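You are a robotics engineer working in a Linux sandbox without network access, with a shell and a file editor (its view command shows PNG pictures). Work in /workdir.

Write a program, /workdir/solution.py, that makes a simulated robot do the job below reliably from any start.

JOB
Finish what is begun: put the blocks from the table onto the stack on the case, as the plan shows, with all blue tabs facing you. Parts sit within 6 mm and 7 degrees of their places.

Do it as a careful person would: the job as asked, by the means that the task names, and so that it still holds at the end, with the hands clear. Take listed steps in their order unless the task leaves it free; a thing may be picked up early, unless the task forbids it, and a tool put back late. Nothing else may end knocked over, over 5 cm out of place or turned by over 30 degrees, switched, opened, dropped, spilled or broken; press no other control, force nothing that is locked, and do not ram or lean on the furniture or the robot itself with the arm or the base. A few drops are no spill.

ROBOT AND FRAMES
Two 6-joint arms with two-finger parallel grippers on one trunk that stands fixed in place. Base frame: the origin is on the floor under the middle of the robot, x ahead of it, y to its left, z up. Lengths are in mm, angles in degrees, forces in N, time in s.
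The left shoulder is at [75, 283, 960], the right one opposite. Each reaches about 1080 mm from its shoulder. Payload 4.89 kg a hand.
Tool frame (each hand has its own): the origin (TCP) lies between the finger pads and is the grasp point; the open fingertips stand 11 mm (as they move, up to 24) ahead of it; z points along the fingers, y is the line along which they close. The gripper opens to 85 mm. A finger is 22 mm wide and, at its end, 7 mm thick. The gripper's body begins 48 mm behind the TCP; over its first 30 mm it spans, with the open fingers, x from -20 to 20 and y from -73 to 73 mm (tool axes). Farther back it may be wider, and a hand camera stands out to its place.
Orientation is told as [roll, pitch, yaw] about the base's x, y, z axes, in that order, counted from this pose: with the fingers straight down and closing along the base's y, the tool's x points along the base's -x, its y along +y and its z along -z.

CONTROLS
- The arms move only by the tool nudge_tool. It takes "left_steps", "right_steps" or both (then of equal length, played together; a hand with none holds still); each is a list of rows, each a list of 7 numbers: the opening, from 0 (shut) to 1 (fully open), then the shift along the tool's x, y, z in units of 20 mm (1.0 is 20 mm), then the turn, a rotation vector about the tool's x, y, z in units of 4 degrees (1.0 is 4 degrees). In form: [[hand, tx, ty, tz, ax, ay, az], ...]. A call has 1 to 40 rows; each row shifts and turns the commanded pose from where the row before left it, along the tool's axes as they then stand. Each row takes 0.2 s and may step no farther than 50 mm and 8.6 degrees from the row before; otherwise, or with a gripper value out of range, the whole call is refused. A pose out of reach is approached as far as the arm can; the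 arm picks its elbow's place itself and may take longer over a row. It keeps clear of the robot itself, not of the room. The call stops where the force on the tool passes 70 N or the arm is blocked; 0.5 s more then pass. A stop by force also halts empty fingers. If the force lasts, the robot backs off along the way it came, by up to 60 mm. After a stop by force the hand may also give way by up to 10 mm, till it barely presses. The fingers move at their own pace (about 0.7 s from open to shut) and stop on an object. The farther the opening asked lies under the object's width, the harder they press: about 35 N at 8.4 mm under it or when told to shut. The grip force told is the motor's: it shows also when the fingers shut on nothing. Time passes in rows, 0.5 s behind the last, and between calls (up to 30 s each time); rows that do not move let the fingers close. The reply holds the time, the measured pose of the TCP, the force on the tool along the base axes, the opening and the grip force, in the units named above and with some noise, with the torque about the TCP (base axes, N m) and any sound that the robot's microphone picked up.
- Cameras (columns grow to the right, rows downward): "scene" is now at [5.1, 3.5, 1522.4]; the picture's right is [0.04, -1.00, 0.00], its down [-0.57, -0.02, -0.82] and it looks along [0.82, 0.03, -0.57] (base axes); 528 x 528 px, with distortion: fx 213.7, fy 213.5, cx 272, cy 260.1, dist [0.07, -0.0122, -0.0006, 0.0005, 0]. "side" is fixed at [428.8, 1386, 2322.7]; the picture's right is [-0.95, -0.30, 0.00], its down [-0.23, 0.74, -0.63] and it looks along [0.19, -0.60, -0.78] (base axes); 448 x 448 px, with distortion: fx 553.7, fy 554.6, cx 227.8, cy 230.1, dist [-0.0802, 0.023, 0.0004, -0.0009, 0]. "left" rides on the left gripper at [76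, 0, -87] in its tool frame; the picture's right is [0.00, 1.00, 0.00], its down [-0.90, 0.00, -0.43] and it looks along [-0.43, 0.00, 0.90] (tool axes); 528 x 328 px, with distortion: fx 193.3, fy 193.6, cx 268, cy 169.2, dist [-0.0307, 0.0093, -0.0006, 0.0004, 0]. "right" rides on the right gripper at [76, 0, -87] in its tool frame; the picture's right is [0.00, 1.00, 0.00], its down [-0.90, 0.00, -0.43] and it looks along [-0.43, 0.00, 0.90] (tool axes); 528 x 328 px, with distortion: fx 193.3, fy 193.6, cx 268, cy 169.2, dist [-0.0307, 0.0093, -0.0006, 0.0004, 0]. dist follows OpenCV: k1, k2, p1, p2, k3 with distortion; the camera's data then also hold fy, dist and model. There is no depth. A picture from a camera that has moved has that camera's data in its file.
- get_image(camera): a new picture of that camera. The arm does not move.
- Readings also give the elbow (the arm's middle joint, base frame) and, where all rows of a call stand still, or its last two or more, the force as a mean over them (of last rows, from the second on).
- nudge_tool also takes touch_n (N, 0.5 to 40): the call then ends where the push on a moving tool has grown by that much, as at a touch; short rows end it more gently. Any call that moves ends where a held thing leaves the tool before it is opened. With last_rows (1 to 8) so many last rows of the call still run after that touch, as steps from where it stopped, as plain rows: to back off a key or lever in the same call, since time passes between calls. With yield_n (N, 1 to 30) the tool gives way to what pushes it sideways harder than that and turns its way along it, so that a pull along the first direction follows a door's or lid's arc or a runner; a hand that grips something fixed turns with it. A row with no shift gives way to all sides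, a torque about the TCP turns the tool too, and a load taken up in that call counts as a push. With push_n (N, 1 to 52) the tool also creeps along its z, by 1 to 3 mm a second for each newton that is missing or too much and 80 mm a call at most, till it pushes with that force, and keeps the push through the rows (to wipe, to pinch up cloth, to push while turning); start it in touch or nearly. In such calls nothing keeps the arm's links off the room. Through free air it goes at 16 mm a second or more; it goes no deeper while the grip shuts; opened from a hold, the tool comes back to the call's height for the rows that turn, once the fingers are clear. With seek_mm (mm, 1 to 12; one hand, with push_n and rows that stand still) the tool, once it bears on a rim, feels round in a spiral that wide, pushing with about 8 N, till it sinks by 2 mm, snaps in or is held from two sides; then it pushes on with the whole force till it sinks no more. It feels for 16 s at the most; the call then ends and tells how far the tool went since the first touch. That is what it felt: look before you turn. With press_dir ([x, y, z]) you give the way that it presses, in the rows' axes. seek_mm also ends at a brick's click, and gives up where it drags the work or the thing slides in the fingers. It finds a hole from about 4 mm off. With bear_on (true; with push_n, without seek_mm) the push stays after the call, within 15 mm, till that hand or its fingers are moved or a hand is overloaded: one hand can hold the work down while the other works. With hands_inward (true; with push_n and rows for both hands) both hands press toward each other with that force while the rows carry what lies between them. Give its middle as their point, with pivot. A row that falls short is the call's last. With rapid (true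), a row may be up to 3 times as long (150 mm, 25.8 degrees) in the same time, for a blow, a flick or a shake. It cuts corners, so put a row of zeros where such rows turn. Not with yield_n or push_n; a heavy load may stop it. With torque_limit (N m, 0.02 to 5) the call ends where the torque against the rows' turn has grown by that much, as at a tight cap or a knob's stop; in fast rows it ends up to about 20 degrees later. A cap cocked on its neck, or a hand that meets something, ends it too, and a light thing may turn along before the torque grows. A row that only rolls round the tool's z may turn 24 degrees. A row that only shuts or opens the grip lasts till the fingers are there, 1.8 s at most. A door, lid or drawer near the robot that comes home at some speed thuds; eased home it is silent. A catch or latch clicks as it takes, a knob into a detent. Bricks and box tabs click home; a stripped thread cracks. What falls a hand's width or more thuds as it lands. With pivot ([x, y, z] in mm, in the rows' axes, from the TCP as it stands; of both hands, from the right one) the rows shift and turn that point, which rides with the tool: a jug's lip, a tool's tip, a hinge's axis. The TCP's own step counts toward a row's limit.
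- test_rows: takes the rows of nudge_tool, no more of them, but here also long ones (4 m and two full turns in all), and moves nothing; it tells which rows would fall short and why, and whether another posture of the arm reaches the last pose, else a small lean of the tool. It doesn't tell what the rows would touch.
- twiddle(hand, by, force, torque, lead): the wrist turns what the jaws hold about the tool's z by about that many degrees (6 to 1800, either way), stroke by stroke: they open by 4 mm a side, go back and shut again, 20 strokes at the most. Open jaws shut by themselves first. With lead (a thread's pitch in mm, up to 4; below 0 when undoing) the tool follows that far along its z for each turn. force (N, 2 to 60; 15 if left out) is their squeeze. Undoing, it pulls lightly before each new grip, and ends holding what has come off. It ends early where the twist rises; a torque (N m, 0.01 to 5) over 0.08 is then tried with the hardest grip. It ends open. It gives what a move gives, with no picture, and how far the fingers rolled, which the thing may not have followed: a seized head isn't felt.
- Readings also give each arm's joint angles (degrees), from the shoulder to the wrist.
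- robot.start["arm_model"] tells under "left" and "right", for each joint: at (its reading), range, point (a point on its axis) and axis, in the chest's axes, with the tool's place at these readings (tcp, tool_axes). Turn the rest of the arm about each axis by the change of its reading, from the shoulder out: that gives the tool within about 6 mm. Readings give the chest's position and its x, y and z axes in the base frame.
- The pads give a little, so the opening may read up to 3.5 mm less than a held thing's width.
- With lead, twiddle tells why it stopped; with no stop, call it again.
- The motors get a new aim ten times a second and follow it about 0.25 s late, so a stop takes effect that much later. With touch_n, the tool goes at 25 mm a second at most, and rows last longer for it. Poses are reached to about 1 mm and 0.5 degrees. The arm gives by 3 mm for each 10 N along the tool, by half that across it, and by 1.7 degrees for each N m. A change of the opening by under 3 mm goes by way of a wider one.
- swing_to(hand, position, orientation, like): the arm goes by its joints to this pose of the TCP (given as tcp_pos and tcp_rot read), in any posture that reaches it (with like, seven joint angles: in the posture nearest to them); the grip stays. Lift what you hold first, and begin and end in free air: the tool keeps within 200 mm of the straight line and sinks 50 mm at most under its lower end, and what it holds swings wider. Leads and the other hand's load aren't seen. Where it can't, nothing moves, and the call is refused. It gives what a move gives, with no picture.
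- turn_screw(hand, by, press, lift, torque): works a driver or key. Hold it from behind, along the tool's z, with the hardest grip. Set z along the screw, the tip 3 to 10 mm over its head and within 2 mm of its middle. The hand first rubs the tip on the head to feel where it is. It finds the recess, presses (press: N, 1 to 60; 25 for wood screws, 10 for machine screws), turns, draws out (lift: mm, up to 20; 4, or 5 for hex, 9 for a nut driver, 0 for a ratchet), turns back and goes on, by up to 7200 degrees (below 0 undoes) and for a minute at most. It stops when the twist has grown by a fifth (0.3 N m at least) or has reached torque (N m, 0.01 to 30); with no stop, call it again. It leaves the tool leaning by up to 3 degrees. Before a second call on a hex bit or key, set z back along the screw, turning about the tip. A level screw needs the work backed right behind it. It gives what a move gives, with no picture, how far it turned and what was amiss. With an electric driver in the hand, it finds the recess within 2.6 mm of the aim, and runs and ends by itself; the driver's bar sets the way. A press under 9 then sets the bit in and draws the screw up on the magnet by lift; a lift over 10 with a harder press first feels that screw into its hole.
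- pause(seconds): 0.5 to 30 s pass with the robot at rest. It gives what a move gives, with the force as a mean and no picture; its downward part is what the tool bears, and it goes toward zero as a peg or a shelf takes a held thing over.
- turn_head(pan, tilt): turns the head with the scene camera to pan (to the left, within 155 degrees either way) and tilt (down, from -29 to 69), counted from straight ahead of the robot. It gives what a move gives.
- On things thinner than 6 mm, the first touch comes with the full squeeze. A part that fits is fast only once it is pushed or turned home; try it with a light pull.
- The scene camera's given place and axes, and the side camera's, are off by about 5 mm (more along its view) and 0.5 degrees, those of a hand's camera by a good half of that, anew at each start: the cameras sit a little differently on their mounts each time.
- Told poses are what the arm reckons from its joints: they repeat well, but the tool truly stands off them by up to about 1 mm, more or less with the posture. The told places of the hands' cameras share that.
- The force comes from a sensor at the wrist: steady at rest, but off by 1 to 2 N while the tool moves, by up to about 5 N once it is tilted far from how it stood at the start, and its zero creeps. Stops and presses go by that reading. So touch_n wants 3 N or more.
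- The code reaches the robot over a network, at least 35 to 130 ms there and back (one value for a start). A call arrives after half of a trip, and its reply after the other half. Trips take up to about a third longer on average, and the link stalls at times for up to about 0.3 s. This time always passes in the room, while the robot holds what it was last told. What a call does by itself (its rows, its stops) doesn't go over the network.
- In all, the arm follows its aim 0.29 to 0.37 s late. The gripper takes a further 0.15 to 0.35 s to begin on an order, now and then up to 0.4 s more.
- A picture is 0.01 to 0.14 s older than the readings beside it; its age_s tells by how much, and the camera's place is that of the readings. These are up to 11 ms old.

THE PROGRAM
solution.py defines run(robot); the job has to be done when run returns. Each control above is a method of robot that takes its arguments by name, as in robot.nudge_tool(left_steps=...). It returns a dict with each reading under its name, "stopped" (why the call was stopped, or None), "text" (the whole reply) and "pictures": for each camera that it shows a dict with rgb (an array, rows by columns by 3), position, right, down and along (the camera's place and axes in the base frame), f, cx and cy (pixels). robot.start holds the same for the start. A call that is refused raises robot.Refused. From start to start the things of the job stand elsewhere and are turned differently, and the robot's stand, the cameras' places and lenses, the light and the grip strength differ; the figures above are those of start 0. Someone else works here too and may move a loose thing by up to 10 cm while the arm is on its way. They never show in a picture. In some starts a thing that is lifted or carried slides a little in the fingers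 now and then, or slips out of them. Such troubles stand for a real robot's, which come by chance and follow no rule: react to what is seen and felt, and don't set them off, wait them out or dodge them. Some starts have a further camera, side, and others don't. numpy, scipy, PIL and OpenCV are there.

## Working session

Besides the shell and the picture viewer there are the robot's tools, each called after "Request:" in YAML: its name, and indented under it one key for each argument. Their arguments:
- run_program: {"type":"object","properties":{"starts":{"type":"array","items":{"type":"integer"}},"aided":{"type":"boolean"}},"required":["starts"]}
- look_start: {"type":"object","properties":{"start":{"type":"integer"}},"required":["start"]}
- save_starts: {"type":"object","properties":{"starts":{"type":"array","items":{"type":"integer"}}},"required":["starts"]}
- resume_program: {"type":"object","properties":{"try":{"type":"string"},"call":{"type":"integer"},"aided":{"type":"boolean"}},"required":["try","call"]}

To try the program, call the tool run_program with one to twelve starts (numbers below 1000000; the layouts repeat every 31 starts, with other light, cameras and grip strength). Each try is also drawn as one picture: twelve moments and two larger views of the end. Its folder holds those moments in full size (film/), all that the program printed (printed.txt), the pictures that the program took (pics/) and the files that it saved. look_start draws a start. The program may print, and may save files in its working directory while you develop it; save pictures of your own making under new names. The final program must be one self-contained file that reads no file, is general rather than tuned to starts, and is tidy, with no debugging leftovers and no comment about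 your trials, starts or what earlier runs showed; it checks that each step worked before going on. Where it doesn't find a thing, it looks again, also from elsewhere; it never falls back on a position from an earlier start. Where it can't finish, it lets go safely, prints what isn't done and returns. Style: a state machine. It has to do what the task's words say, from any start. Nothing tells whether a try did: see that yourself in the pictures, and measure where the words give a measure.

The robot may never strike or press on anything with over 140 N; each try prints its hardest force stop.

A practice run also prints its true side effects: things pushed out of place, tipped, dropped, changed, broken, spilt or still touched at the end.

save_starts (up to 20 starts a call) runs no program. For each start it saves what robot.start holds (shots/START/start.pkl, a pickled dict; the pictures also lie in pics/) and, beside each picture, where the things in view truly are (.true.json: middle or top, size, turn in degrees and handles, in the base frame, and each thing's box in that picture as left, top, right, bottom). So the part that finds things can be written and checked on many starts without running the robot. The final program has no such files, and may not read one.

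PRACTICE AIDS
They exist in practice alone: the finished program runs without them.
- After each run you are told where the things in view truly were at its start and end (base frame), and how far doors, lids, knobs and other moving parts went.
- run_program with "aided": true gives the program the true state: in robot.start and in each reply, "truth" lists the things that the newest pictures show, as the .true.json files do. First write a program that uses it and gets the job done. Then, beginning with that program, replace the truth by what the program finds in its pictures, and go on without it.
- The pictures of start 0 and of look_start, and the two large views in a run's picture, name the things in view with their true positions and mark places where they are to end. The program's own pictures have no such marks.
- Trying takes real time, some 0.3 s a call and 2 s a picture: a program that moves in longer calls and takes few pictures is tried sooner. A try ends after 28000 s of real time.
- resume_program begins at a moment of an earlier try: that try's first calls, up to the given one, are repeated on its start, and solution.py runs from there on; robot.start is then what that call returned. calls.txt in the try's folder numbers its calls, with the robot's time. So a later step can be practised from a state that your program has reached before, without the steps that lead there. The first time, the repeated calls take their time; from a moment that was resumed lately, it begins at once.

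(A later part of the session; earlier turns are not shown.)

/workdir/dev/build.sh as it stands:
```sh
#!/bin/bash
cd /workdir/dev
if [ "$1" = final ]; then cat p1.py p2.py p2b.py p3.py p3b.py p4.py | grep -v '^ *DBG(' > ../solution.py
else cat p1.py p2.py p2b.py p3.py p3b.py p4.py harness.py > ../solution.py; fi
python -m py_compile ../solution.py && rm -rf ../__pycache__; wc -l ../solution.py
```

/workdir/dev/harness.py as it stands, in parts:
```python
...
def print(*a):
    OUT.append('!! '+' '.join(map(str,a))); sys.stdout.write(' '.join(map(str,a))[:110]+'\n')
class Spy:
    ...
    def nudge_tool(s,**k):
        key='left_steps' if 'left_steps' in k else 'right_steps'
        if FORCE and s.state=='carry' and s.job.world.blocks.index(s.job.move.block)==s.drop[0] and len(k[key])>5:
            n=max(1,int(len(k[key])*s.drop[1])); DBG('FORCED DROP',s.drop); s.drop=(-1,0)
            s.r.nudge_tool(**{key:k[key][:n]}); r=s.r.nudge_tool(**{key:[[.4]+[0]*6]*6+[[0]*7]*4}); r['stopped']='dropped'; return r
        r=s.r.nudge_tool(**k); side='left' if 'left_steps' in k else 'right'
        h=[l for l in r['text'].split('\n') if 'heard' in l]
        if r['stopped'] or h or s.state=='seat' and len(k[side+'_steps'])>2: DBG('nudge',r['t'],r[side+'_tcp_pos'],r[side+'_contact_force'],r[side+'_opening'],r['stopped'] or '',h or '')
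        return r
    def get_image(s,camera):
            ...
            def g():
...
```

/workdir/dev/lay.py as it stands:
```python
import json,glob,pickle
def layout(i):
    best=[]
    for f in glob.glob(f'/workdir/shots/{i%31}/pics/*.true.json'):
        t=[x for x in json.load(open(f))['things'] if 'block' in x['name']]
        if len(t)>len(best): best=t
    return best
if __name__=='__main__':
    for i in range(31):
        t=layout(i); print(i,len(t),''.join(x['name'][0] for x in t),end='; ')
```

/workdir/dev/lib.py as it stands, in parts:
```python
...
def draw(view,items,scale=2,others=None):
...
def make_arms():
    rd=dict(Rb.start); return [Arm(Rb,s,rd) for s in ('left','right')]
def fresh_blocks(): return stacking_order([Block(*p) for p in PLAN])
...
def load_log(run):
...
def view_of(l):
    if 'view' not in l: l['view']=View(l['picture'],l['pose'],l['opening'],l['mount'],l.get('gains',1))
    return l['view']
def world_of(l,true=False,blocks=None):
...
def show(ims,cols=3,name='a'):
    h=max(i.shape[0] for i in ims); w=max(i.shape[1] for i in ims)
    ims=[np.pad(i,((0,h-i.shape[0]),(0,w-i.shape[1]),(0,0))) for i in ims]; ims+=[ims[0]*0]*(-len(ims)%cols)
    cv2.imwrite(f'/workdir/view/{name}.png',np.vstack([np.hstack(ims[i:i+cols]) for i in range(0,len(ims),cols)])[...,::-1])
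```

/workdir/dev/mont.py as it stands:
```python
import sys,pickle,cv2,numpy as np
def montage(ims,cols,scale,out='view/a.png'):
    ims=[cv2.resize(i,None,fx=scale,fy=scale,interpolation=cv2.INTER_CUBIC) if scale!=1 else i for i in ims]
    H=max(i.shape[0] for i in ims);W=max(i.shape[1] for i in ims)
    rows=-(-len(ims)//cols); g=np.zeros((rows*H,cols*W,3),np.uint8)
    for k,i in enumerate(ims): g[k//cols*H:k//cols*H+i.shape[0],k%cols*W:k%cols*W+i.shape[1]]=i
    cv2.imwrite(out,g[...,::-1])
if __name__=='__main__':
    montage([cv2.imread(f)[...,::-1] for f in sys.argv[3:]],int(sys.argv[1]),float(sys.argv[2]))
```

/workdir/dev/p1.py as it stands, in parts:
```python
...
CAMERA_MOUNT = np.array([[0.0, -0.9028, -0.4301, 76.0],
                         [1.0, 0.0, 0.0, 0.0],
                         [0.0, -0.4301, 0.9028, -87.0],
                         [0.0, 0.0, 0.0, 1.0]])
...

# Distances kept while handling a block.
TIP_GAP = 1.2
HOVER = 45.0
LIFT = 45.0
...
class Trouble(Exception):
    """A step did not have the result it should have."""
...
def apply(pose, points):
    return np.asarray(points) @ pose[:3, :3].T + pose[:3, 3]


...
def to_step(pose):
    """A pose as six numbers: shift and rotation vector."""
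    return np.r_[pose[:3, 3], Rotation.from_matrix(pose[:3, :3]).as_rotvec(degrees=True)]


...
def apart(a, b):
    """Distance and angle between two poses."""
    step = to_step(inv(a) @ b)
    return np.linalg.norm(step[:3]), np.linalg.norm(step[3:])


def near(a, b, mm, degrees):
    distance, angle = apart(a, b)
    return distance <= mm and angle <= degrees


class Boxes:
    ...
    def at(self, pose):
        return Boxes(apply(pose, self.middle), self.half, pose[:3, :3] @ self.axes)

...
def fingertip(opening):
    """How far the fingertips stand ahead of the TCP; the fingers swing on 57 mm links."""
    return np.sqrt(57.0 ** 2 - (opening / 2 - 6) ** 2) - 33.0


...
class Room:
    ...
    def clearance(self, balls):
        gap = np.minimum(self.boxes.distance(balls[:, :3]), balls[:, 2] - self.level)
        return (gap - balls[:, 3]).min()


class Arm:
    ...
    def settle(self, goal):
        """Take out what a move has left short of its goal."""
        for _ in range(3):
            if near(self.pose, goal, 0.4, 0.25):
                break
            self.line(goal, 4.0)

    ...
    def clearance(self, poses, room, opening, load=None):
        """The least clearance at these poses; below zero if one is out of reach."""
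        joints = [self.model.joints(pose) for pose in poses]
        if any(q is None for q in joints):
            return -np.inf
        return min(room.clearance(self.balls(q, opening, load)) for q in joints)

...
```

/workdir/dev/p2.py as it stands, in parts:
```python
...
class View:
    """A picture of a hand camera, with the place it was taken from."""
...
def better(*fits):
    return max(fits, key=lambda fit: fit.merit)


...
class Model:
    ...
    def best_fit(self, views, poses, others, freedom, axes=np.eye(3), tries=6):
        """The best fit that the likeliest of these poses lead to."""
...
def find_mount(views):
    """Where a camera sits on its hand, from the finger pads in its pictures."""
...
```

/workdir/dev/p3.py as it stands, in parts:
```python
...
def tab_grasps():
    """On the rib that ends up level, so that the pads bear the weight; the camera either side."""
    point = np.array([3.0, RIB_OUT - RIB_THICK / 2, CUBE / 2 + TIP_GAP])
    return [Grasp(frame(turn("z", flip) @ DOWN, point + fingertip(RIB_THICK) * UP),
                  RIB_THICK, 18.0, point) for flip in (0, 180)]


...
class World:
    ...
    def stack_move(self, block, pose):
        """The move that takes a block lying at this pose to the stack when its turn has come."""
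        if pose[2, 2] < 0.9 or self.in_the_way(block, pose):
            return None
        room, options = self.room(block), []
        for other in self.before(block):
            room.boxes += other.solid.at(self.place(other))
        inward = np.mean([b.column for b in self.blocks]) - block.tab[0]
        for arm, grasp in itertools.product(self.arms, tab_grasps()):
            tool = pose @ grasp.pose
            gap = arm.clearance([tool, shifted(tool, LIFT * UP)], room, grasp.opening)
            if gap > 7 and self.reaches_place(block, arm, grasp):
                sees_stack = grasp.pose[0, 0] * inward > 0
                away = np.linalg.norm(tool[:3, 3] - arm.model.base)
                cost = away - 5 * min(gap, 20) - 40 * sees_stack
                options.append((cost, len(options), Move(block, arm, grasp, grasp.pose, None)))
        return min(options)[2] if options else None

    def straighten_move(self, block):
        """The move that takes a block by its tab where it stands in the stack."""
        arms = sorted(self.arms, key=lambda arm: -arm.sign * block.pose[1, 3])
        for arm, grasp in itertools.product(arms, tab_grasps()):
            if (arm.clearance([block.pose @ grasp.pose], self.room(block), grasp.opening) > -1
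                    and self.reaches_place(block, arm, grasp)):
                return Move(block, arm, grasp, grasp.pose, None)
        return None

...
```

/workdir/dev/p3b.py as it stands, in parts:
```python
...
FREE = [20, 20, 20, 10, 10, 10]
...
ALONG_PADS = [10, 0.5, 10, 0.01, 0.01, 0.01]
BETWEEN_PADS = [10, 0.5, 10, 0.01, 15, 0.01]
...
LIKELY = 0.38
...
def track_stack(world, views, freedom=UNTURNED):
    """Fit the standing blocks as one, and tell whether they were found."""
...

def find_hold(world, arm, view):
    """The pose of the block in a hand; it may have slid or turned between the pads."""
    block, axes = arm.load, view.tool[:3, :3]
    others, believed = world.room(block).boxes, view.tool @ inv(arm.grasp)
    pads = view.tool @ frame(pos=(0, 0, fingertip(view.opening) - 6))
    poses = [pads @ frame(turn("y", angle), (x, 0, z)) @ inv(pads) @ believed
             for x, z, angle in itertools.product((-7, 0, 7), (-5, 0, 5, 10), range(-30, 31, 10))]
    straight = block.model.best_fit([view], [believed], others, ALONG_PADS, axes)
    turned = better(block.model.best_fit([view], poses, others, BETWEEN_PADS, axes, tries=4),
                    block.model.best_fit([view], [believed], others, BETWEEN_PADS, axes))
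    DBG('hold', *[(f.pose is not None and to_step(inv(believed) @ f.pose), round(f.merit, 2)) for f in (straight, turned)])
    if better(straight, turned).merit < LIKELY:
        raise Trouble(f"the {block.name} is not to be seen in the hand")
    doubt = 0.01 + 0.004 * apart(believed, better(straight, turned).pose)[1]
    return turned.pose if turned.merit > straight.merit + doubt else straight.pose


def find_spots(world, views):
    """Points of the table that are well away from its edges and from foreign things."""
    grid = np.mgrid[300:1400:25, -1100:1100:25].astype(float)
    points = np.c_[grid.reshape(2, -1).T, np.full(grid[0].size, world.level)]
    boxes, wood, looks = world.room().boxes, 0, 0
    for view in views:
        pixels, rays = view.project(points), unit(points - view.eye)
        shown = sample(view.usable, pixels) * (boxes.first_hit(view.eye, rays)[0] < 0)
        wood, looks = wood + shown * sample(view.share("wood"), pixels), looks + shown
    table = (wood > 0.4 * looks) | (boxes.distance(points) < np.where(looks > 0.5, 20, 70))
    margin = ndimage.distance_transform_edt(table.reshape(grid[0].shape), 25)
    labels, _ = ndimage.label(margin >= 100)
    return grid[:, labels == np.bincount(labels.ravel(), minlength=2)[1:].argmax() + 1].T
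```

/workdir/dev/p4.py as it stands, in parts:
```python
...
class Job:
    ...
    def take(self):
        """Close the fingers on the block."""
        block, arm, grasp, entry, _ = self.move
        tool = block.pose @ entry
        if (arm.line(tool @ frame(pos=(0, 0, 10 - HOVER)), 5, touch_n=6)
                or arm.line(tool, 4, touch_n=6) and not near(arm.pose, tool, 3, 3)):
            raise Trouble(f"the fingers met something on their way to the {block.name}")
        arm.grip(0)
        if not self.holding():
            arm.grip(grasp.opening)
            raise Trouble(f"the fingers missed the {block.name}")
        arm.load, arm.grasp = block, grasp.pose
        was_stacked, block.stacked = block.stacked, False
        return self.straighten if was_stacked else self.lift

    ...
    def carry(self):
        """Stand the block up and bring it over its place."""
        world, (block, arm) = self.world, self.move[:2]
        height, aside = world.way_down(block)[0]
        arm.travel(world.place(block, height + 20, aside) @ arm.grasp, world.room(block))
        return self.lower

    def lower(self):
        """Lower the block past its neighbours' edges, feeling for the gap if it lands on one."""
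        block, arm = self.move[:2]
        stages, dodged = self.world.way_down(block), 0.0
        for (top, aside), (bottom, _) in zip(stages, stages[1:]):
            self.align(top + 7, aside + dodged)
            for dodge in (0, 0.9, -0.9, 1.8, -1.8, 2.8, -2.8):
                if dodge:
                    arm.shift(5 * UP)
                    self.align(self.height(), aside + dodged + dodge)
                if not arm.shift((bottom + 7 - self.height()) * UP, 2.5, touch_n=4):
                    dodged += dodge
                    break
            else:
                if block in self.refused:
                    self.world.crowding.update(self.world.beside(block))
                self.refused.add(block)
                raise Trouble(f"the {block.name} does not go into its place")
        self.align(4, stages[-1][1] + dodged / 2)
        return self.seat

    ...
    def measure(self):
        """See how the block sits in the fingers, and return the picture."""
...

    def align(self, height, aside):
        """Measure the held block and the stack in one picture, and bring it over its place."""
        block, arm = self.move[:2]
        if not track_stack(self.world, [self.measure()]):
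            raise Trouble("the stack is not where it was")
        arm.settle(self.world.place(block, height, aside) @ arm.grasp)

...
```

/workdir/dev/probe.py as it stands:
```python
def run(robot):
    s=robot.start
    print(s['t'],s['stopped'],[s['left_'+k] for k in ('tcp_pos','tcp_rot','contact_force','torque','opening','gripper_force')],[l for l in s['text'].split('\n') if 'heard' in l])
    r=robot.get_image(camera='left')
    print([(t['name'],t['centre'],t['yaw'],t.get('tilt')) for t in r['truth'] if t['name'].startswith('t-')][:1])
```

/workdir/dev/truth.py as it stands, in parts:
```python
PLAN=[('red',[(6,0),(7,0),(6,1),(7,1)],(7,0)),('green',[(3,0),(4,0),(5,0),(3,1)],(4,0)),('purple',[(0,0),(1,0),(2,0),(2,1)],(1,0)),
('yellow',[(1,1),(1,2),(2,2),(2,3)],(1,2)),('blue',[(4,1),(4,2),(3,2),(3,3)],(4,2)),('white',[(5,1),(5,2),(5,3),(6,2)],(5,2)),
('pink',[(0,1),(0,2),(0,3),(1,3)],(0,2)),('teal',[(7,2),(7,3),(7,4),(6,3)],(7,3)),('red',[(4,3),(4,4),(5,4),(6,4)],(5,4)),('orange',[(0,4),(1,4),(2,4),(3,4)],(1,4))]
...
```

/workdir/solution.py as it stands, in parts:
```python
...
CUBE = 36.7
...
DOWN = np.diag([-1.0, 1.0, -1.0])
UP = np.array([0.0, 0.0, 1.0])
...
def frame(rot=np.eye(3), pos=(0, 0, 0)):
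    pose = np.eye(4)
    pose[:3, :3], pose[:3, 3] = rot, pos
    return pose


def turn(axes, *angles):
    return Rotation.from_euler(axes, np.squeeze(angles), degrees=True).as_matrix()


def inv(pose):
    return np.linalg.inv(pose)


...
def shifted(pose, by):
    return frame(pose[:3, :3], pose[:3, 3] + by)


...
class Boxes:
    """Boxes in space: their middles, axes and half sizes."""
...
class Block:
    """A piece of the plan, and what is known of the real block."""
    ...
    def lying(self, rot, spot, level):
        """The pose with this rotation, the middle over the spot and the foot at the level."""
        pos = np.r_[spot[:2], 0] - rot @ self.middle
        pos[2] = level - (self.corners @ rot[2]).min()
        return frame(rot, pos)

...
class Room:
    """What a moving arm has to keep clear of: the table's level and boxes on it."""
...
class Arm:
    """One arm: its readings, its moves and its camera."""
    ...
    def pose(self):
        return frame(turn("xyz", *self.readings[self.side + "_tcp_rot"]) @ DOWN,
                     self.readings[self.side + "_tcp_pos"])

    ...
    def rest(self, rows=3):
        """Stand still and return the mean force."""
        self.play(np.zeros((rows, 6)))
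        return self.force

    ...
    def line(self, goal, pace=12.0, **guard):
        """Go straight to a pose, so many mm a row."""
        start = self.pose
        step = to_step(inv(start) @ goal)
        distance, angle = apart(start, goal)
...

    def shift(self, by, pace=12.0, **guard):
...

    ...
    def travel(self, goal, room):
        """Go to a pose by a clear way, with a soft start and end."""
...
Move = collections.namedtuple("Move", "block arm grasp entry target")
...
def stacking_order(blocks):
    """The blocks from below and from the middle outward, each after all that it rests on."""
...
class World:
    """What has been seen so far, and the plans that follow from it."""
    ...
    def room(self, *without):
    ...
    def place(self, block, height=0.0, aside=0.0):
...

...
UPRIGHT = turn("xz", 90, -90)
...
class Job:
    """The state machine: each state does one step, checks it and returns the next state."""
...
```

Request:
resume_program:
  try: "017_start620030"
  call: 99
  aided: true

```text
start 620030: the program ran to its end; ended at 176 s after 1 calls; force stops 0; side effects: none; picture: runs/019_start620030/film.png
truly, at the start (base frame, mm): square block middle [793.0, -213.0, 857.0], turned -90.0 degrees; l-shaped block middle [793.0, -119.0, 857.0], turned -90.0 degrees; l-shaped block middle [793.0, -7.0, 857.0], turned -90.0 degrees; zigzag block middle [798.0, 165.0, 765.0], turned -81.0 degrees; zigzag block middle [930.0, 191.0, 765.0], turned 169.0 degrees; t-shaped block middle [711.0, 287.0, 765.0], turned -95.0 degrees; l-shaped block middle [922.0, 397.0, 765.0], turned 78.0 degrees; t-shaped block middle [705.0, -424.0, 765.0], turned 61.0 degrees; l-shaped block middle [853.0, -412.0, 765.0],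 turned 85.0 degrees; straight block middle [637.0, -246.0, 765.0], turned -93.0 degrees; small aluminium case middle [793.0, -100.0, 780.0], turned -90.0 degrees
truly, at the end (base frame, mm): square block middle [793.0, -213.0, 857.0], turned -90.0 degrees; l-shaped block middle [794.0, -119.0, 857.0], turned -90.0 degrees; l-shaped block middle [793.0, -7.0, 857.0], turned -90.0 degrees; zigzag block middle [798.0, 165.0, 765.0], turned -81.0 degrees; zigzag block middle [794.0, -100.0, 913.0], turned -90.0 degrees; t-shaped block middle [833.0, -187.0, 948.0], turned -91.0 degrees; l-shaped block middle [922.0, 397.0, 765.0], turned 78.0 degrees; t-shaped block middle [705.0, -424.0, 765.0], turned 61.0 degrees; l-shaped block middle [853.0, -412.0, 765.0], turned 85.0 degrees; straight block middle [637.0, -246.0, 765.0], turned -93.0 degrees; small aluminium case middle [793.0, -100.0, 780.0], turned -90.0 degrees
175.4 None [[759.4, -164.1, 976.3], [90.0, 0.0, -90.5], [0.9, 1.6, 3.0], [-0.09, 0.14, -0.1], 4.8, 37.3] []
[('t-shaped block', [822.0, -186.0, 954.0], -92.0, 52)]
```

```bash
cd /workdir; cp solution.py dev/probe.py; cp dev/final_015.py solution.py
```

```text
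(no output)
```

```bash
cd /workdir; cp dev/final_015.py solution.py; cat >> solution.py <<'E'

def run(robot):
    import pickle
    rd=dict(robot.start); arm=Arm(robot,'left',rd); arm.asked=0.0; L=[]
    def see():
        arm.rest(2); r=robot.get_image(camera='left'); L.append((r['pictures']['left'],arm.pose,arm.opening,r['truth']))
        print(r['t'],arm.pose[:3,3],arm.opening,[(t['centre'],t['yaw'],t.get('tilt')) for t in r['truth'] if t['name'].startswith('t-')][:1])
    see(); see()
    try:
        goal=frame(turn('z',-95)@DOWN,(715,270,850))
        arm.travel(goal,Room(740,Boxes([(793,-100,840)],[(130,230,110)])))
    except Trouble as e: print(e)
    see(); pickle.dump(L,open('probe.pkl','wb'))
E
```

```text
(no output)
```

Request:
resume_program:
  try: "017_start620030"
  call: 92
  aided: true

```text
start 620030: the program crashed; ended at 167 s after 2 calls; force stops 0; side effects: wall white t is still touched; picture: runs/020_start620030/film.png
truly, at the start (base frame, mm): square block middle [793.0, -213.0, 857.0], turned -90.0 degrees; l-shaped block middle [793.0, -119.0, 857.0], turned -90.0 degrees; l-shaped block middle [793.0, -7.0, 857.0], turned -90.0 degrees; zigzag block middle [798.0, 165.0, 765.0], turned -81.0 degrees; zigzag block middle [930.0, 191.0, 765.0], turned 169.0 degrees; t-shaped block middle [711.0, 287.0, 765.0], turned -95.0 degrees; l-shaped block middle [922.0, 397.0, 765.0], turned 78.0 degrees; t-shaped block middle [705.0, -424.0, 765.0], turned 61.0 degrees; l-shaped block middle [853.0, -412.0, 765.0], turned 85.0 degrees; straight block middle [637.0, -246.0, 765.0], turned -93.0 degrees; small aluminium case middle [793.0, -100.0, 780.0], turned -90.0 degrees
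truly, at the end (base frame, mm): square block middle [793.0, -213.0, 857.0], turned -90.0 degrees; l-shaped block middle [794.0, -119.0, 857.0], turned -90.0 degrees; l-shaped block middle [793.0, -7.0, 857.0], turned -90.0 degrees; zigzag block middle [798.0, 165.0, 765.0], turned -81.0 degrees; zigzag block middle [794.0, -100.0, 913.0], turned -90.0 degrees; t-shaped block middle [797.0, -185.0, 1005.0], turned -93.0 degrees; l-shaped block middle [922.0, 397.0, 765.0], turned 78.0 degrees; t-shaped block middle [705.0, -424.0, 765.0], turned 61.0 degrees; l-shaped block middle [853.0, -412.0, 765.0], turned 85.0 degrees; straight block middle [637.0, -246.0, 765.0], turned -93.0 degrees; small aluminium case middle [793.0, -100.0, 780.0], turned -90.0 degrees
Traceback (most recent call last):
  File "solution.py", line 1703, in run
    see(); see()
    ~~~^^
  File "solution.py", line 1702, in see
    print(r['t'],arm.pose[:3,3],arm.opening,[(t['centre'],t['yaw'],t.get('tilt')) for t in r['truth'] if t['name'].startswith('t-')][:1])
          ~^^^^^
KeyError: 't'
```

```bash
cd /workdir; tail -15 solution.py > dev/probe2.py; cp dev/final_015.py solution.py
```

```text
(no output)
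```

```bash
cd /workdir; sed -i "s/r\['t'\]/rd['t']/" dev/probe2.py; cp dev/final_015.py solution.py; sed -n '/^def run(robot):$/,$p' dev/probe2.py | awk '/import pickle/{print "def run(robot):"; f=1} f' >> solution.py; tail -14 solution.py | head -4
```

```text
def run(robot):
    Job(robot).run()
def run(robot):
    import pickle
```

Request:
resume_program:
  try: "017_start620030"
  call: 92
  aided: true

```text
start 620030: the program ran to its end; ended at 174 s after 7 calls; force stops 0; side effects: wall white t is still touched; picture: runs/021_start620030/film.png
truly, at the start (base frame, mm): square block middle [793.0, -213.0, 857.0], turned -90.0 degrees; l-shaped block middle [793.0, -119.0, 857.0], turned -90.0 degrees; l-shaped block middle [793.0, -7.0, 857.0], turned -90.0 degrees; zigzag block middle [798.0, 165.0, 765.0], turned -81.0 degrees; zigzag block middle [930.0, 191.0, 765.0], turned 169.0 degrees; t-shaped block middle [711.0, 287.0, 765.0], turned -95.0 degrees; l-shaped block middle [922.0, 397.0, 765.0], turned 78.0 degrees; t-shaped block middle [705.0, -424.0, 765.0], turned 61.0 degrees; l-shaped block middle [853.0, -412.0, 765.0], turned 85.0 degrees; straight block middle [637.0, -246.0, 765.0], turned -93.0 degrees; small aluminium case middle [793.0, -100.0, 780.0], turned -90.0 degrees
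truly, at the end (base frame, mm): square block middle [794.0, -220.0, 857.0], turned -88.0 degrees; l-shaped block middle [791.0, -127.0, 857.0], turned -88.0 degrees; l-shaped block middle [786.0, -15.0, 857.0], turned -87.0 degrees; zigzag block middle [798.0, 165.0, 765.0], turned -81.0 degrees; zigzag block middle [46.0, 205.0, 71.0], turned 103.0 degrees; t-shaped block middle [698.0, 254.0, 810.0], turned -95.0 degrees; l-shaped block middle [922.0, 397.0, 765.0], turned 78.0 degrees; t-shaped block middle [705.0, -424.0, 765.0], turned 61.0 degrees; l-shaped block middle [853.0, -412.0, 765.0], turned 85.0 degrees; straight block middle [637.0, -246.0, 765.0], turned -93.0 degrees; small aluminium case middle [793.0, -100.0, 780.0], turned -90.0 degrees; stack plan middle [1159.0, 269.0, 873.0], turned -73.0 degrees
167.0 [ 755.5 -163.1 1026.5] 4.3 [([793.0, -179.0, 1010.0], -90.0, 90)]
168.2 [ 755.5 -163.1 1026.5] 4.3 [([793.0, -179.0, 1010.0], -90.0, 90)]
174.2 [715.8 268.7 848.3] 4.3 [([698.0, 254.0, 810.0], -95.0, 1)]
```

```bash
cd /workdir; cp dev/final_015.py solution.py
```

```text
(no output)
```

```bash
cd /workdir; cp dev/final_015.py solution.py; cat dev/truth.py >> solution.py; cat > dev/probe2.py <<'E'

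def run(robot):
    import pickle
    rd=dict(robot.start); arms=[Arm(robot,s,rd) for s in ('left','right')]; arm=arms[0]; arm.asked=0.0; L=[]
    w=World(arms); w.blocks=stacking_order([Block(*p) for p in PLAN]); w.level=740.; w.stack=frame(UPRIGHT,(800,31.25,820+CUBE/2))
    for b in w.blocks[:4]: b.stacked=True; b.pose=w.place(b)
    b=w.blocks[4]; arm.load=b; arm.grasp=inv(w.place(b,95,3.6))@arm.pose
    def see():
        arm.rest(2); r=robot.get_image(camera='left'); L.append((r['pictures']['left'],arm.pose,arm.opening,r['truth']))
        print(rd['t'],arm.pose[:3,3],arm.opening,[(t['centre'],t['yaw'],t.get('tilt')) for t in r['truth'] if t['name'].startswith('t-')][:1])
    see()
    try:
        goal=b.lying(turn('z',-95),(715,270),785)@arm.grasp
        arm.travel(goal,w.room(b))
    except Trouble as e: print(e)
    see(); pickle.dump(L,open('probe.pkl','wb'))
E
cat dev/probe2.py >> solution.py
```

```text
(no output)
```

Request:
resume_program:
  try: "017_start620030"
  call: 95
  aided: true

```text
start 620030: the program ran to its end; ended at 178 s after 5 calls; force stops 0; side effects: wall white t is still touched; picture: runs/022_start620030/film.png
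truly, at the start (base frame, mm): square block middle [793.0, -213.0, 857.0], turned -90.0 degrees; l-shaped block middle [793.0, -119.0, 857.0], turned -90.0 degrees; l-shaped block middle [793.0, -7.0, 857.0], turned -90.0 degrees; zigzag block middle [798.0, 165.0, 765.0], turned -81.0 degrees; zigzag block middle [930.0, 191.0, 765.0], turned 169.0 degrees; t-shaped block middle [711.0, 287.0, 765.0], turned -95.0 degrees; l-shaped block middle [922.0, 397.0, 765.0], turned 78.0 degrees; t-shaped block middle [705.0, -424.0, 765.0], turned 61.0 degrees; l-shaped block middle [853.0, -412.0, 765.0], turned 85.0 degrees; straight block middle [637.0, -246.0, 765.0], turned -93.0 degrees; small aluminium case middle [793.0, -100.0, 780.0], turned -90.0 degrees
truly, at the end (base frame, mm): square block middle [793.0, -213.0, 857.0], turned -90.0 degrees; l-shaped block middle [794.0, -119.0, 857.0], turned -90.0 degrees; l-shaped block middle [793.0, -7.0, 857.0], turned -90.0 degrees; zigzag block middle [798.0, 165.0, 765.0], turned -81.0 degrees; zigzag block middle [794.0, -100.0, 913.0], turned -90.0 degrees; t-shaped block middle [717.0, 258.0, 802.0], turned -95.0 degrees; l-shaped block middle [922.0, 397.0, 765.0], turned 78.0 degrees; t-shaped block middle [705.0, -424.0, 765.0], turned 61.0 degrees; l-shaped block middle [853.0, -412.0, 765.0], turned 85.0 degrees; straight block middle [637.0, -246.0, 765.0], turned -93.0 degrees; small aluminium case middle [793.0, -100.0, 780.0], turned -90.0 degrees; stack plan middle [1159.0, 269.0, 873.0], turned -73.0 degrees
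169.1 [ 755.5 -163.  1026.3] 4.3 [([793.0, -179.0, 1010.0], -90.0, 90)]
177.4 [734.2 273.5 846.7] 4.3 [([717.0, 258.0, 802.0], -95.0, 1)]
```

```bash
cd /workdir; cp dev/final_015.py solution.py
```

```text
(no output)
```

```bash
cd /workdir; cp dev/final_015.py solution.py; sed -i 's/w.place(b,95,3.6)/w.place(b,76,6)/' dev/probe2.py; cat dev/truth.py dev/probe2.py >> solution.py
```

```text
(no output)
```

Request:
resume_program:
  try: "017_start620030"
  call: 98
  aided: true

```text
start 620030: the program ran to its end; ended at 176 s after 5 calls; force stops 0; side effects: none; picture: runs/023_start620030/film.png
truly, at the start (base frame, mm): square block middle [793.0, -213.0, 857.0], turned -90.0 degrees; l-shaped block middle [793.0, -119.0, 857.0], turned -90.0 degrees; l-shaped block middle [793.0, -7.0, 857.0], turned -90.0 degrees; zigzag block middle [798.0, 165.0, 765.0], turned -81.0 degrees; zigzag block middle [930.0, 191.0, 765.0], turned 169.0 degrees; t-shaped block middle [711.0, 287.0, 765.0], turned -95.0 degrees; l-shaped block middle [922.0, 397.0, 765.0], turned 78.0 degrees; t-shaped block middle [705.0, -424.0, 765.0], turned 61.0 degrees; l-shaped block middle [853.0, -412.0, 765.0], turned 85.0 degrees; straight block middle [637.0, -246.0, 765.0], turned -93.0 degrees; small aluminium case middle [793.0, -100.0, 780.0], turned -90.0 degrees
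truly, at the end (base frame, mm): square block middle [793.0, -213.0, 857.0], turned -90.0 degrees; l-shaped block middle [794.0, -117.0, 857.0], turned -90.0 degrees; l-shaped block middle [793.0, -5.0, 857.0], turned -90.0 degrees; zigzag block middle [798.0, 165.0, 765.0], turned -81.0 degrees; zigzag block middle [795.0, -99.0, 913.0], turned -89.0 degrees; t-shaped block middle [1050.0, -164.0, 765.0], turned 139.0 degrees; l-shaped block middle [922.0, 397.0, 765.0], turned 78.0 degrees; t-shaped block middle [705.0, -424.0, 765.0], turned 61.0 degrees; l-shaped block middle [853.0, -412.0, 765.0], turned 85.0 degrees; straight block middle [637.0, -246.0, 765.0], turned -93.0 degrees; small aluminium case middle [793.0, -100.0, 780.0], turned -90.0 degrees
172.9 [ 759.4 -164.1 1011.2] 4.8 [([800.0, -185.0, 989.0], -94.0, 76)]
the left arm did not arrive (stopped in row 5 (left hand): the held thing left the tool; the commanded pose is now the measured one)
176.4 [ 736.8 -146.6 1021.6] 0.0 [([1050.0, -164.0, 765.0], 139.0, 0)]
```

```bash
cd /workdir; cp dev/final_015.py solution.py
```

```text
(no output)
```

```bash
cd /workdir; cat > dev/t30.py <<'E'
import re,glob,numpy as np,collections
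seqs=[]; runs=collections.Counter(); nr=0
for f in sorted(glob.glob('runs/01[0-3]*/out.txt')):
    st=''; cur=None; nr+=1
    for l in open(f).read().split('\n'):
        if l and l[0] not in ' !':
            st=l.split()[0]
            if st=='take':
                cur=[] if l.endswith('18.0') else None
                if cur is not None: seqs.append((f[5:18],l.split()[2],cur))
        if l.startswith('    hold') and cur is not None:
            v=[float(x) for x in re.findall(r'-?\d+\.?\d*',l)]
            s=v[7:13] if v[13]>v[6]+0.015 else v[:6]
            cur.append((st,s[0],-s[2],s[4]))
print(nr,len(seqs))
for r,c,s in seqs:
    ev=[e for e in s if np.hypot(e[1],e[2])>2.6]
    if ev: print(r,c,ev,'| total out',round(sum(e[2] for e in s),1))
E
python dev/t30.py | cut -c1-150
```

```text
42 280
010_start101/ teal [('lower', -3.4, 1.1, 2.6)] | total out 0.5
010_start102/ teal [('lower', -5.3, 5.4, 2.1)] | total out 6.2
010_start102/ orange [('lower', -2.6, 0.4, 4.0)] | total out 0.2
010_start103/ orange [('lower', 0.9, 5.2, -0.0)] | total out 4.3
010_start104/ yellow [('lower', 2.5, 1.1, -1.4)] | total out -0.4
010_start105/ red [('lower', -7.1, 3.0, 2.1)] | total out 2.6
010_start105/ orange [('lower', -0.9, -4.2, 4.1)] | total out -3.6
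010_start110/ blue [('straighten', -4.6, 0.4, 7.0)] | total out 0.4
010_start112/ orange [('lower', 0.7, 5.2, 1.5)] | total out 3.2
011_start118/ red [('lower', -1.3, 7.7, -3.8)] | total out 6.3
011_start119/ blue [('lower', -1.6, 2.1, -1.1)] | total out 1.0
011_start119/ white [('lower', 4.9, 6.5, -4.1)] | total out 5.9
011_start120/ pink [('lower', -0.2, 2.7, 1.7)] | total out 2.7
012_start1202 orange [('lower', -2.1, 2.0, 2.4)] | total out 0.5
012_start1203 orange [('lift', -1.9, 2.4, 3.7)] | total out 3.0
012_start1204 blue [('lower', -2.7, 2.7, -1.7)] | total out 2.5
012_start1204 pink [('lower', 3.4, 8.9, 0.0)] | total out 8.1
012_start1204 orange [('lower', 6.0, 3.8, -4.5)] | total out 3.1
012_start1210 pink [('lower', 0.9, 5.5, 1.0)] | total out 4.0
012_start1214 white [('lower', 1.3, 3.0, 0.0)] | total out 2.1
012_start1214 yellow [('lower', 3.5, 1.8, -1.2)] | total out 1.3
012_start1214 pink [('lower', 1.4, 5.8, 0.0)] | total out 6.1
012_start1214 orange [('lower', -1.9, 3.6, 3.5)] | total out 2.9
013_start126/ white [('lower', -2.9, 0.2, 6.2)] | total out 1.1
013_start129/ yellow [('lower', 3.1, 2.7, -1.1)] | total out 3.3
013_start129/ red [('lower', -4.6, 2.7, 1.7)] | total out 3.7
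013_start129/ orange [('lower', -4.7, 4.1, 9.0)] | total out 4.9
```

```bash
cd /workdir; cat > dev/t31.py <<'E'
exec(open('dev/lib.py').read())
from PIL import Image
pic,tool,op,truth=pickle.load(open('runs/023_start620030/probe.pkl','rb'))[0]
def P(n): return dict(pic,rgb=np.array(Image.open(f'runs/017_start620030/pics/{n}_left.png').convert('RGB')))
mount=find_mount([View(P(n),tool,85.1,CAMERA_MOUNT,1) for n in ('005','008','012','015','019')]); print(mount[:3,3])
w=World(make_arms()); w.blocks=fresh_blocks(); w.level=740.; w.stack=frame(UPRIGHT,(800,31.25,820+CUBE/2))
for b in w.blocks[:4]: b.stacked=True; b.pose=w.place(b)
b=w.blocks[4]; arm=w.arms[0]; arm.load=b
arm.grasp=min((g.pose for g in tab_grasps()),key=lambda g:apart(tool@inv(g),w.place(b))[1])
def DBG(*a): print(*a)
ims=[]
for p in (pic,P('115')):
    v=View(p,tool,op,mount,1); bel=tool@inv(arm.grasp)
    try: h=find_hold(w,arm,v)
    except Trouble as e: print(e); h=bel
    mid=(b.corners.max(0)+b.corners.min(0))/2
    print('found',apply(h,mid),to_step(inv(bel)@h))
    pads=tool@frame(pos=(0,0,fingertip(op)-6))
    poses=[pads@frame(turn('x',a),(x,0,z))@inv(pads)@bel for x,z,a in itertools.product((-7,0,7),(-5,0,5,10),range(-30,31,10))]
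    t=time.time(); f=b.model.best_fit([v],poses,w.room(b).boxes,FREE,tries=4); print('free',to_step(inv(bel)@f.pose),f.merit,apply(f.pose,mid),time.time()-t)
    ims+=[draw(v,[b.solid.at(q)])[200:560,250:750] for q in (h,f.pose)]
print([t for t in truth if t['name'].startswith('t-')][0]); show(ims,2)
E
python dev/t31.py
```

```text
[ 75.72   1.63 -86.97]
hold (array([-0.34, -0.12,  4.09,  0.  , -0.  ,  0.  ]), np.float64(0.39)) (array([ 0.12, -0.15,  8.12,  0.  , -3.91,  0.  ]), np.float64(0.44))
found [ 786.6  -179.68  995.42] [ 0.12 -0.15  8.12  0.   -3.91  0.  ]
free [  5.45  -6.64  -3.84 -13.52  -3.72  -0.  ] 0.7689202768140787 [ 798.75 -185.15  990.58] 0.19957900047302246
hold (array([-0.15, -0.12,  4.3 ,  0.  , -0.  ,  0.  ]), np.float64(0.42)) (array([ 0.1 , -0.15,  7.94,  0.  , -4.15,  0.  ]), np.float64(0.45))
found [ 791.67 -179.96  995.44] [-0.15 -0.12  4.3   0.   -0.    0.  ]
free [  5.45  -6.57  -3.86 -13.38  -3.76  -0.02] 0.768375190806662 [ 798.75 -185.14  990.63] 0.19997811317443848
{'name': 't-shaped block', 'centre': [800.0, -185.0, 989.0], 'size': [74.0, 112.0, 50.0], 'yaw': -94.0, 'tilt': 76, 'foot_top_z': [929.0, 1049.0]}
```

View /workdir/view/a.png

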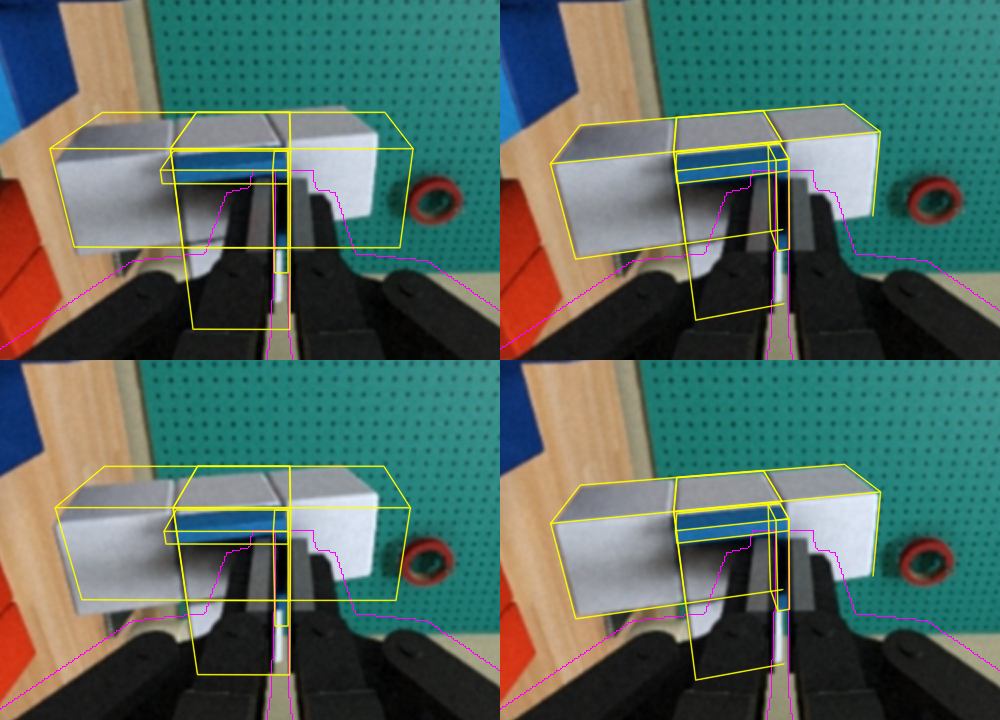

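```bash
cd /workdir; python - <<'E'
s=open('dev/p3b.py').read()
a=s.index('def find_hold'); b=s.index('def find_spots')
s=s[:a]+'''def find_hold(world, arm, view):
    """The pose of the block in a hand; it may have slid, turned or sagged between the pads.

    A turn or a sag is believed only if it explains the picture clearly better."""
    block, axes = arm.load, view.tool[:3, :3]
    others, believed = world.room(block).boxes, view.tool @ inv(arm.grasp)
    pads = view.tool @ frame(pos=(0, 0, fingertip(view.opening) - 6))
    best = block.model.best_fit([view], [believed], others, ALONG_PADS, axes)
    for axis, freedom, doubt in (("y", BETWEEN_PADS, 0.01), ("x", FREE, 0.08)):
        poses = [pads @ frame(turn(axis, angle), (x, 0, z)) @ inv(pads) @ believed
                 for x in (-7, 0, 7) for z in (-5, 0, 5, 10) for angle in range(-30, 31, 10)]
        fit = better(best, block.model.best_fit([view], poses, others, freedom, axes, tries=4),
                     block.model.best_fit([view], [believed], others, freedom, axes))
        DBG('hold', axis, fit.pose is not None and to_step(inv(believed) @ fit.pose), round(best.merit, 2), round(fit.merit, 2))
        if fit is not best and fit.merit > best.merit + doubt + apart(believed, fit.pose)[1] / 250:
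            best = fit
    if best.merit < LIKELY:
        raise Trouble(f"the {block.name} is not to be seen in the hand")
    return best.pose


'''+s[b:]
open('dev/p3b.py','w').write(s)
s=open('dev/p4.py').read()
a='''        block, arm = self.move[:2]
        if not track_stack(self.world, [self.measure()]):
            raise Trouble("the stack is not where it was")
        arm.settle(self.world.place(block, height, aside) @ arm.grasp)
'''
assert a in s
s=s.replace(a,'''        world, (block, arm) = self.world, self.move[:2]
        if not track_stack(world, [self.measure()]):
            raise Trouble("the stack is not where it was")
        tool = world.place(block, height, aside) @ arm.grasp
        if arm.clearance([tool], world.room(*world.blocks), arm.opening) < 0:
            raise Trouble(f"the {block.name} sits too badly in the fingers")
        arm.settle(tool)
''')
open('dev/p4.py','w').write(s)
E
cat > dev/t32.py <<'E'
exec(open('dev/lib.py').read())
k=int(sys.argv[1]); rec=[]
def DBG(*a): rec.append(a)
gains=[]; n=0; cl=[]
for f in sorted(glob.glob('runs/01[0-3]*/log.pkl'))[k::2]:
    run=f.split('/')[1]; L=load_log(run)
    for l in [l for l in L if l['load']]:
        w=world_of(l); arm=w.arms[l['side']=='right']; arm.load=w.cur; arm.grasp=l['grasp']; rec.clear()
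        if l['tag']=='lower': cl.append(arm.clearance([l['pose']],w.room(*w.blocks),l['opening']))
        try: find_hold(w,arm,view_of(l))
        except Trouble as e: print(run,l['i'],e)
        l.pop('view'); r=rec[-1]; g=r[4]-r[3]-np.linalg.norm(r[2][3:])/250; gains.append(g); n+=1
        if g>0.06: print(run,l['i'],l['tag'],w.cur.colour,round(l['opening']),r[2:])
print(n,np.quantile(gains,[.5,.9,.99,1]),np.sort(cl)[:8])
E
export OMP_NUM_THREADS=1 OPENBLAS_NUM_THREADS=1; time (python dev/t32.py 0 > /tmp/a 2>&1 & python dev/t32.py 1 > /tmp/b 2>&1; wait); cat /tmp/a /tmp/b | sed 's/np.float64//g' | cut -c1-170 | tail -30
```

```text
010_start100 44 lower red 4 (array([-0.93,  1.6 ,  1.8 , -0.01, -0.78,  0.48]), (0.67), (0.76))
010_start104 29 lower yellow 4 (array([-0.04,  0.49, -0.16, -0.92,  0.25,  0.97]), (0.66), (0.73))
011_start119 23 lower white 4 (array([-0.06, -0.26,  0.66, -1.18, -0.98,  0.6 ]), (0.67), (0.75))
534 [0.01 0.03 0.05 0.09] [26.07 26.74 27.02 27.07 27.15 27.45 27.83 27.83]
010_start103 51 lower orange 4 (array([-0.89,  1.75,  5.67, -0.65, -0.58,  0.18]), (0.71), (0.82))
010_start105 46 lower orange 4 (array([-0.7 ,  2.08,  5.36,  1.45,  0.15, -0.16]), (0.71), (0.83))
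010_start107 42 lower white 4 (array([ 0.26, -0.26, -0.17, -0.16, -0.36,  0.78]), (0.65), (0.72))
010_start107 51 lift pink 4 (array([0.02, 0.37, 1.54, 1.67, 0.86, 0.  ]), (0.75), (0.82))
010_start107 54 lower pink 4 (array([-0.36, -0.09, -0.42, -0.14,  1.03,  0.81]), (0.64), (0.71))
500 [0.01 0.03 0.06 0.11] [26.9  27.   27.2  27.4  27.56 27.56 27.74 27.78]
real	7m18.712s
user	13m59.821s
sys	0m1.395s
```

```bash
cd /workdir; dev/build.sh final; cat > dev/probe3.py <<'E'

def run(robot):
    job=Job(robot); w=job.world; arm=job.arms[0]; arm.asked=0.0; arm.mount=shifted(CAMERA_MOUNT,(-0.28,1.63,0.03))
    w.blocks=stacking_order([Block(*p) for p in PLAN]); w.level=740.; w.stack=frame(UPRIGHT,(800,31.25,820+CUBE/2))
    for b in w.blocks[:4]: b.stacked=True; b.pose=w.place(b)
    b=w.blocks[4]; g=min(tab_grasps(),key=lambda g:apart(arm.pose@inv(g.pose),w.place(b))[1]); arm.load=b; arm.grasp=g.pose
    job.move=Move(b,arm,g,g.pose,None); state=job.lower; m=job.measure
    def measure():
        v=m(); print(to_step(g.pose@inv(arm.grasp)).round(1),arm.opening); return v
    job.measure=measure
    try:
        while state!=job.choose: print(state.__name__); state=state()
        print(b.stacked,apart(b.pose,w.place(b)))
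    except Trouble as e: print(e)
E
cat dev/truth.py dev/probe3.py >> solution.py
```

```text
1702 ../solution.py
```

Request:
resume_program:
  try: "017_start620030"
  call: 98

```text
start 620030: the program ran to its end; ended at 183 s after 8 calls; force stops 0; side effects: none; picture: runs/024_start620030/film.png
truly, at the start (base frame, mm): square block middle [793.0, -213.0, 857.0], turned -90.0 degrees; l-shaped block middle [793.0, -119.0, 857.0], turned -90.0 degrees; l-shaped block middle [793.0, -7.0, 857.0], turned -90.0 degrees; zigzag block middle [798.0, 165.0, 765.0], turned -81.0 degrees; zigzag block middle [930.0, 191.0, 765.0], turned 169.0 degrees; t-shaped block middle [711.0, 287.0, 765.0], turned -95.0 degrees; l-shaped block middle [922.0, 397.0, 765.0], turned 78.0 degrees; t-shaped block middle [705.0, -424.0, 765.0], turned 61.0 degrees; l-shaped block middle [853.0, -412.0, 765.0], turned 85.0 degrees; straight block middle [637.0, -246.0, 765.0], turned -93.0 degrees; small aluminium case middle [793.0, -100.0, 780.0], turned -90.0 degrees
truly, at the end (base frame, mm): square block middle [792.0, -213.0, 857.0], turned -90.0 degrees; l-shaped block middle [794.0, -119.0, 857.0], turned -90.0 degrees; l-shaped block middle [793.0, -7.0, 857.0], turned -90.0 degrees; zigzag block middle [798.0, 165.0, 765.0], turned -81.0 degrees; zigzag block middle [794.0, -100.0, 913.0], turned -90.0 degrees; t-shaped block middle [944.0, -241.0, 779.0], turned -111.0 degrees; l-shaped block middle [922.0, 397.0, 765.0], turned 78.0 degrees; t-shaped block middle [705.0, -424.0, 765.0], turned 61.0 degrees; l-shaped block middle [853.0, -412.0, 765.0], turned 85.0 degrees; straight block middle [637.0, -246.0, 765.0], turned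 -93.0 degrees; small aluminium case middle [793.0, -100.0, 780.0], turned -90.0 degrees
lower
[  5.5  -6.6  -3.9 -13.5  -3.6   0. ] 4.8
the white block of column 6, row 3 is no longer held
```

```bash
cd /workdir; dev/build.sh final; awk 'length>100' solution.py
```

```text
1702 ../solution.py
```

```bash
cd /workdir; dev/build.sh final; python - <<'E'
s=open('dev/probe3.py').read()
s=s[:s.index('    def measure')]+'''    def see(n):
        r=robot.get_image(camera='left'); print(n,job.arms[0].readings['t'],arm.pose[:3,3],arm.opening,arm.force,[(t['centre'],t['yaw'],t.get('tilt')) for t in r['truth'] if t['name'].startswith('t-')][:1])
    track_stack(w,[job.measure()])
    goal=w.place(b,82,3.6)@arm.grasp
    arm.line(goal,0.6); see('turned'); arm.rest(10); see('rested')
    for i in range(4):
        print(arm.shift(-10*UP,2.5,touch_n=4)); see('down')
'''
open('dev/probe4.py','w').write(s)
E
cat dev/truth.py dev/probe4.py >> solution.py
```

```text
1702 ../solution.py
```

Request:
resume_program:
  try: "017_start620030"
  call: 98
  aided: true

```text
start 620030: the program ran to its end; ended at 188 s after 15 calls; force stops 0; side effects: none; picture: runs/025_start620030/film.png
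truly, at the start (base frame, mm): square block middle [793.0, -213.0, 857.0], turned -90.0 degrees; l-shaped block middle [793.0, -119.0, 857.0], turned -90.0 degrees; l-shaped block middle [793.0, -7.0, 857.0], turned -90.0 degrees; zigzag block middle [798.0, 165.0, 765.0], turned -81.0 degrees; zigzag block middle [930.0, 191.0, 765.0], turned 169.0 degrees; t-shaped block middle [711.0, 287.0, 765.0], turned -95.0 degrees; l-shaped block middle [922.0, 397.0, 765.0], turned 78.0 degrees; t-shaped block middle [705.0, -424.0, 765.0], turned 61.0 degrees; l-shaped block middle [853.0, -412.0, 765.0], turned 85.0 degrees; straight block middle [637.0, -246.0, 765.0], turned -93.0 degrees; small aluminium case middle [793.0, -100.0, 780.0], turned -90.0 degrees
truly, at the end (base frame, mm): square block middle [792.0, -213.0, 857.0], turned -90.0 degrees; l-shaped block middle [794.0, -119.0, 857.0], turned -90.0 degrees; l-shaped block middle [793.0, -7.0, 857.0], turned -90.0 degrees; zigzag block middle [798.0, 165.0, 765.0], turned -81.0 degrees; zigzag block middle [794.0, -100.0, 913.0], turned -90.0 degrees; t-shaped block middle [1253.0, -74.0, 777.0], turned 113.0 degrees; l-shaped block middle [922.0, 397.0, 765.0], turned 78.0 degrees; t-shaped block middle [705.0, -424.0, 765.0], turned 61.0 degrees; l-shaped block middle [853.0, -412.0, 765.0], turned 85.0 degrees; straight block middle [637.0, -246.0, 765.0], turned -93.0 degrees; small aluminium case middle [793.0, -100.0, 780.0], turned -90.0 degrees
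turned 179.7 [ 746.7 -161.1 1005.4] 4.8 [1.1 2.  1.8] [([793.0, -179.0, 995.0], -89.0, 91)]
rested 182.5 [ 746.8 -161.1 1005.6] 4.8 [0.9 1.9 1.6] [([793.0, -179.0, 995.0], -89.0, 90)]
None
down 184.0 [ 747.  -161.   996.3] 4.8 [1.1 1.9 1.7] [([793.0, -179.0, 985.0], -89.0, 90)]
stopped in row 2 (left hand): the held thing left the tool; the commanded pose is now the measured one
down 184.9 [ 746.9 -161.   996.5] 0.0 [1.  1.7 2.3] [([1242.0, -83.0, 786.0], 90.0, 97)]
None
down 186.5 [ 747.1 -161.1  986.3] 0.0 [1.4 1.7 2.7] [([1253.0, -74.0, 777.0], 113.0, 90)]
None
down 188.1 [ 746.9 -161.1  976.7] 0.0 [1.5 1.5 2.8] [([1253.0, -74.0, 777.0], 113.0, 90)]
```

```bash
cd /workdir; cp dev/final_015.py solution.py
```

```text
(no output)
```

```bash
cd /workdir; python - <<'E'
f=open('dev/final_015.py').read()
s=open('dev/p3b.py').read()
old=f[f.index('def find_hold'):f.index('def find_spots')]
old=old.replace("    if better(straight, turned).merit < LIKELY:","    DBG('hold', *[(f.pose is not None and to_step(inv(believed) @ f.pose), round(f.merit, 2)) for f in (straight, turned)])\n    if better(straight, turned).merit < LIKELY:")
open('dev/p3b.py','w').write(s[:s.index('def find_hold')]+old+s[s.index('def find_spots'):])
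s=open('dev/p4.py').read()
open('dev/p4.py','w').write(s[:s.index('    def align')]+f[f.index('    def align'):])
E
dev/build.sh final; cmp solution.py dev/final_015.py && echo same
cat > dev/t33.py <<'E'
import re,glob,sys,numpy as np
T=[];V=[]
for f in sorted(glob.glob(sys.argv[1]+'/out.txt')):
    L=open(f).read().split('\n')
    for i,l in enumerate(L):
        if l.startswith('lift') and l.endswith('18.0') and 'truth-belief' in L[i+1]:
            v=[float(x) for x in re.findall(r'-?\d+\.?\d*',L[i+1])]; T.append(v[3])
            V.append([float(x) for x in re.findall(r'-?\d+\.?\d*',L[i+2])][:3])
print(len(T),'true: block nearer the hand than nominal',np.quantile(T,[0,.05,.25,.5,.75,.95,1]),'seen',np.quantile(V,[0,.05,.5,.95,1],axis=0).T)
E
python dev/t33.py 'runs/01[013]*'
```

```text
1695 ../solution.py
same
191 true: block nearer the hand than nominal [-4.1  -1.55 -0.9  -0.1   0.4   1.3   2.1 ] seen [[-1.4  -0.75  0.1   0.9   2.1 ]
 [-1.5  -0.4   0.    0.3   0.6 ]
 [-3.3  -0.8   0.3   1.3   1.8 ]]
```

```bash
cd /workdir; python - <<'E'
def sub(f,a,b):
    f='dev/'+f+'.py'; s=open(f).read(); assert s.count(a)==1,(f,a,s.count(a)); open(f,'w').write(s.replace(a,b))
sub('p1',"""# Distances kept while handling a block.
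TIP_GAP = 1.2
""","""# The fingertips aim so far into the face of a lying block, to get the whole rib between
# them, and stay so far from the face of a standing one.
TIP_MARGIN = 1.3

# Distances kept while handling a block.
""")
sub('p3',"CUBE / 2 + TIP_GAP])","CUBE / 2])")
sub('p3',"""                options.append((cost, len(options), Move(block, arm, grasp, grasp.pose, None)))""",
"""                entry = shifted(grasp.pose, -TIP_MARGIN * UP)
                options.append((cost, len(options), Move(block, arm, grasp, entry, None)))""")
sub('p3',"""                return Move(block, arm, grasp, grasp.pose, None)""","""                return Move(block, arm, grasp, shifted(grasp.pose, TIP_MARGIN * UP), None)""")
sub('p4',"not near(arm.pose, tool, 3, 3)","not near(arm.pose, tool, 4.5, 3)")
sub('harness',"s.state=='seat' and","s.state in ('seat','take') and")
E
dev/build.sh
```

```text
1753 ../solution.py
```

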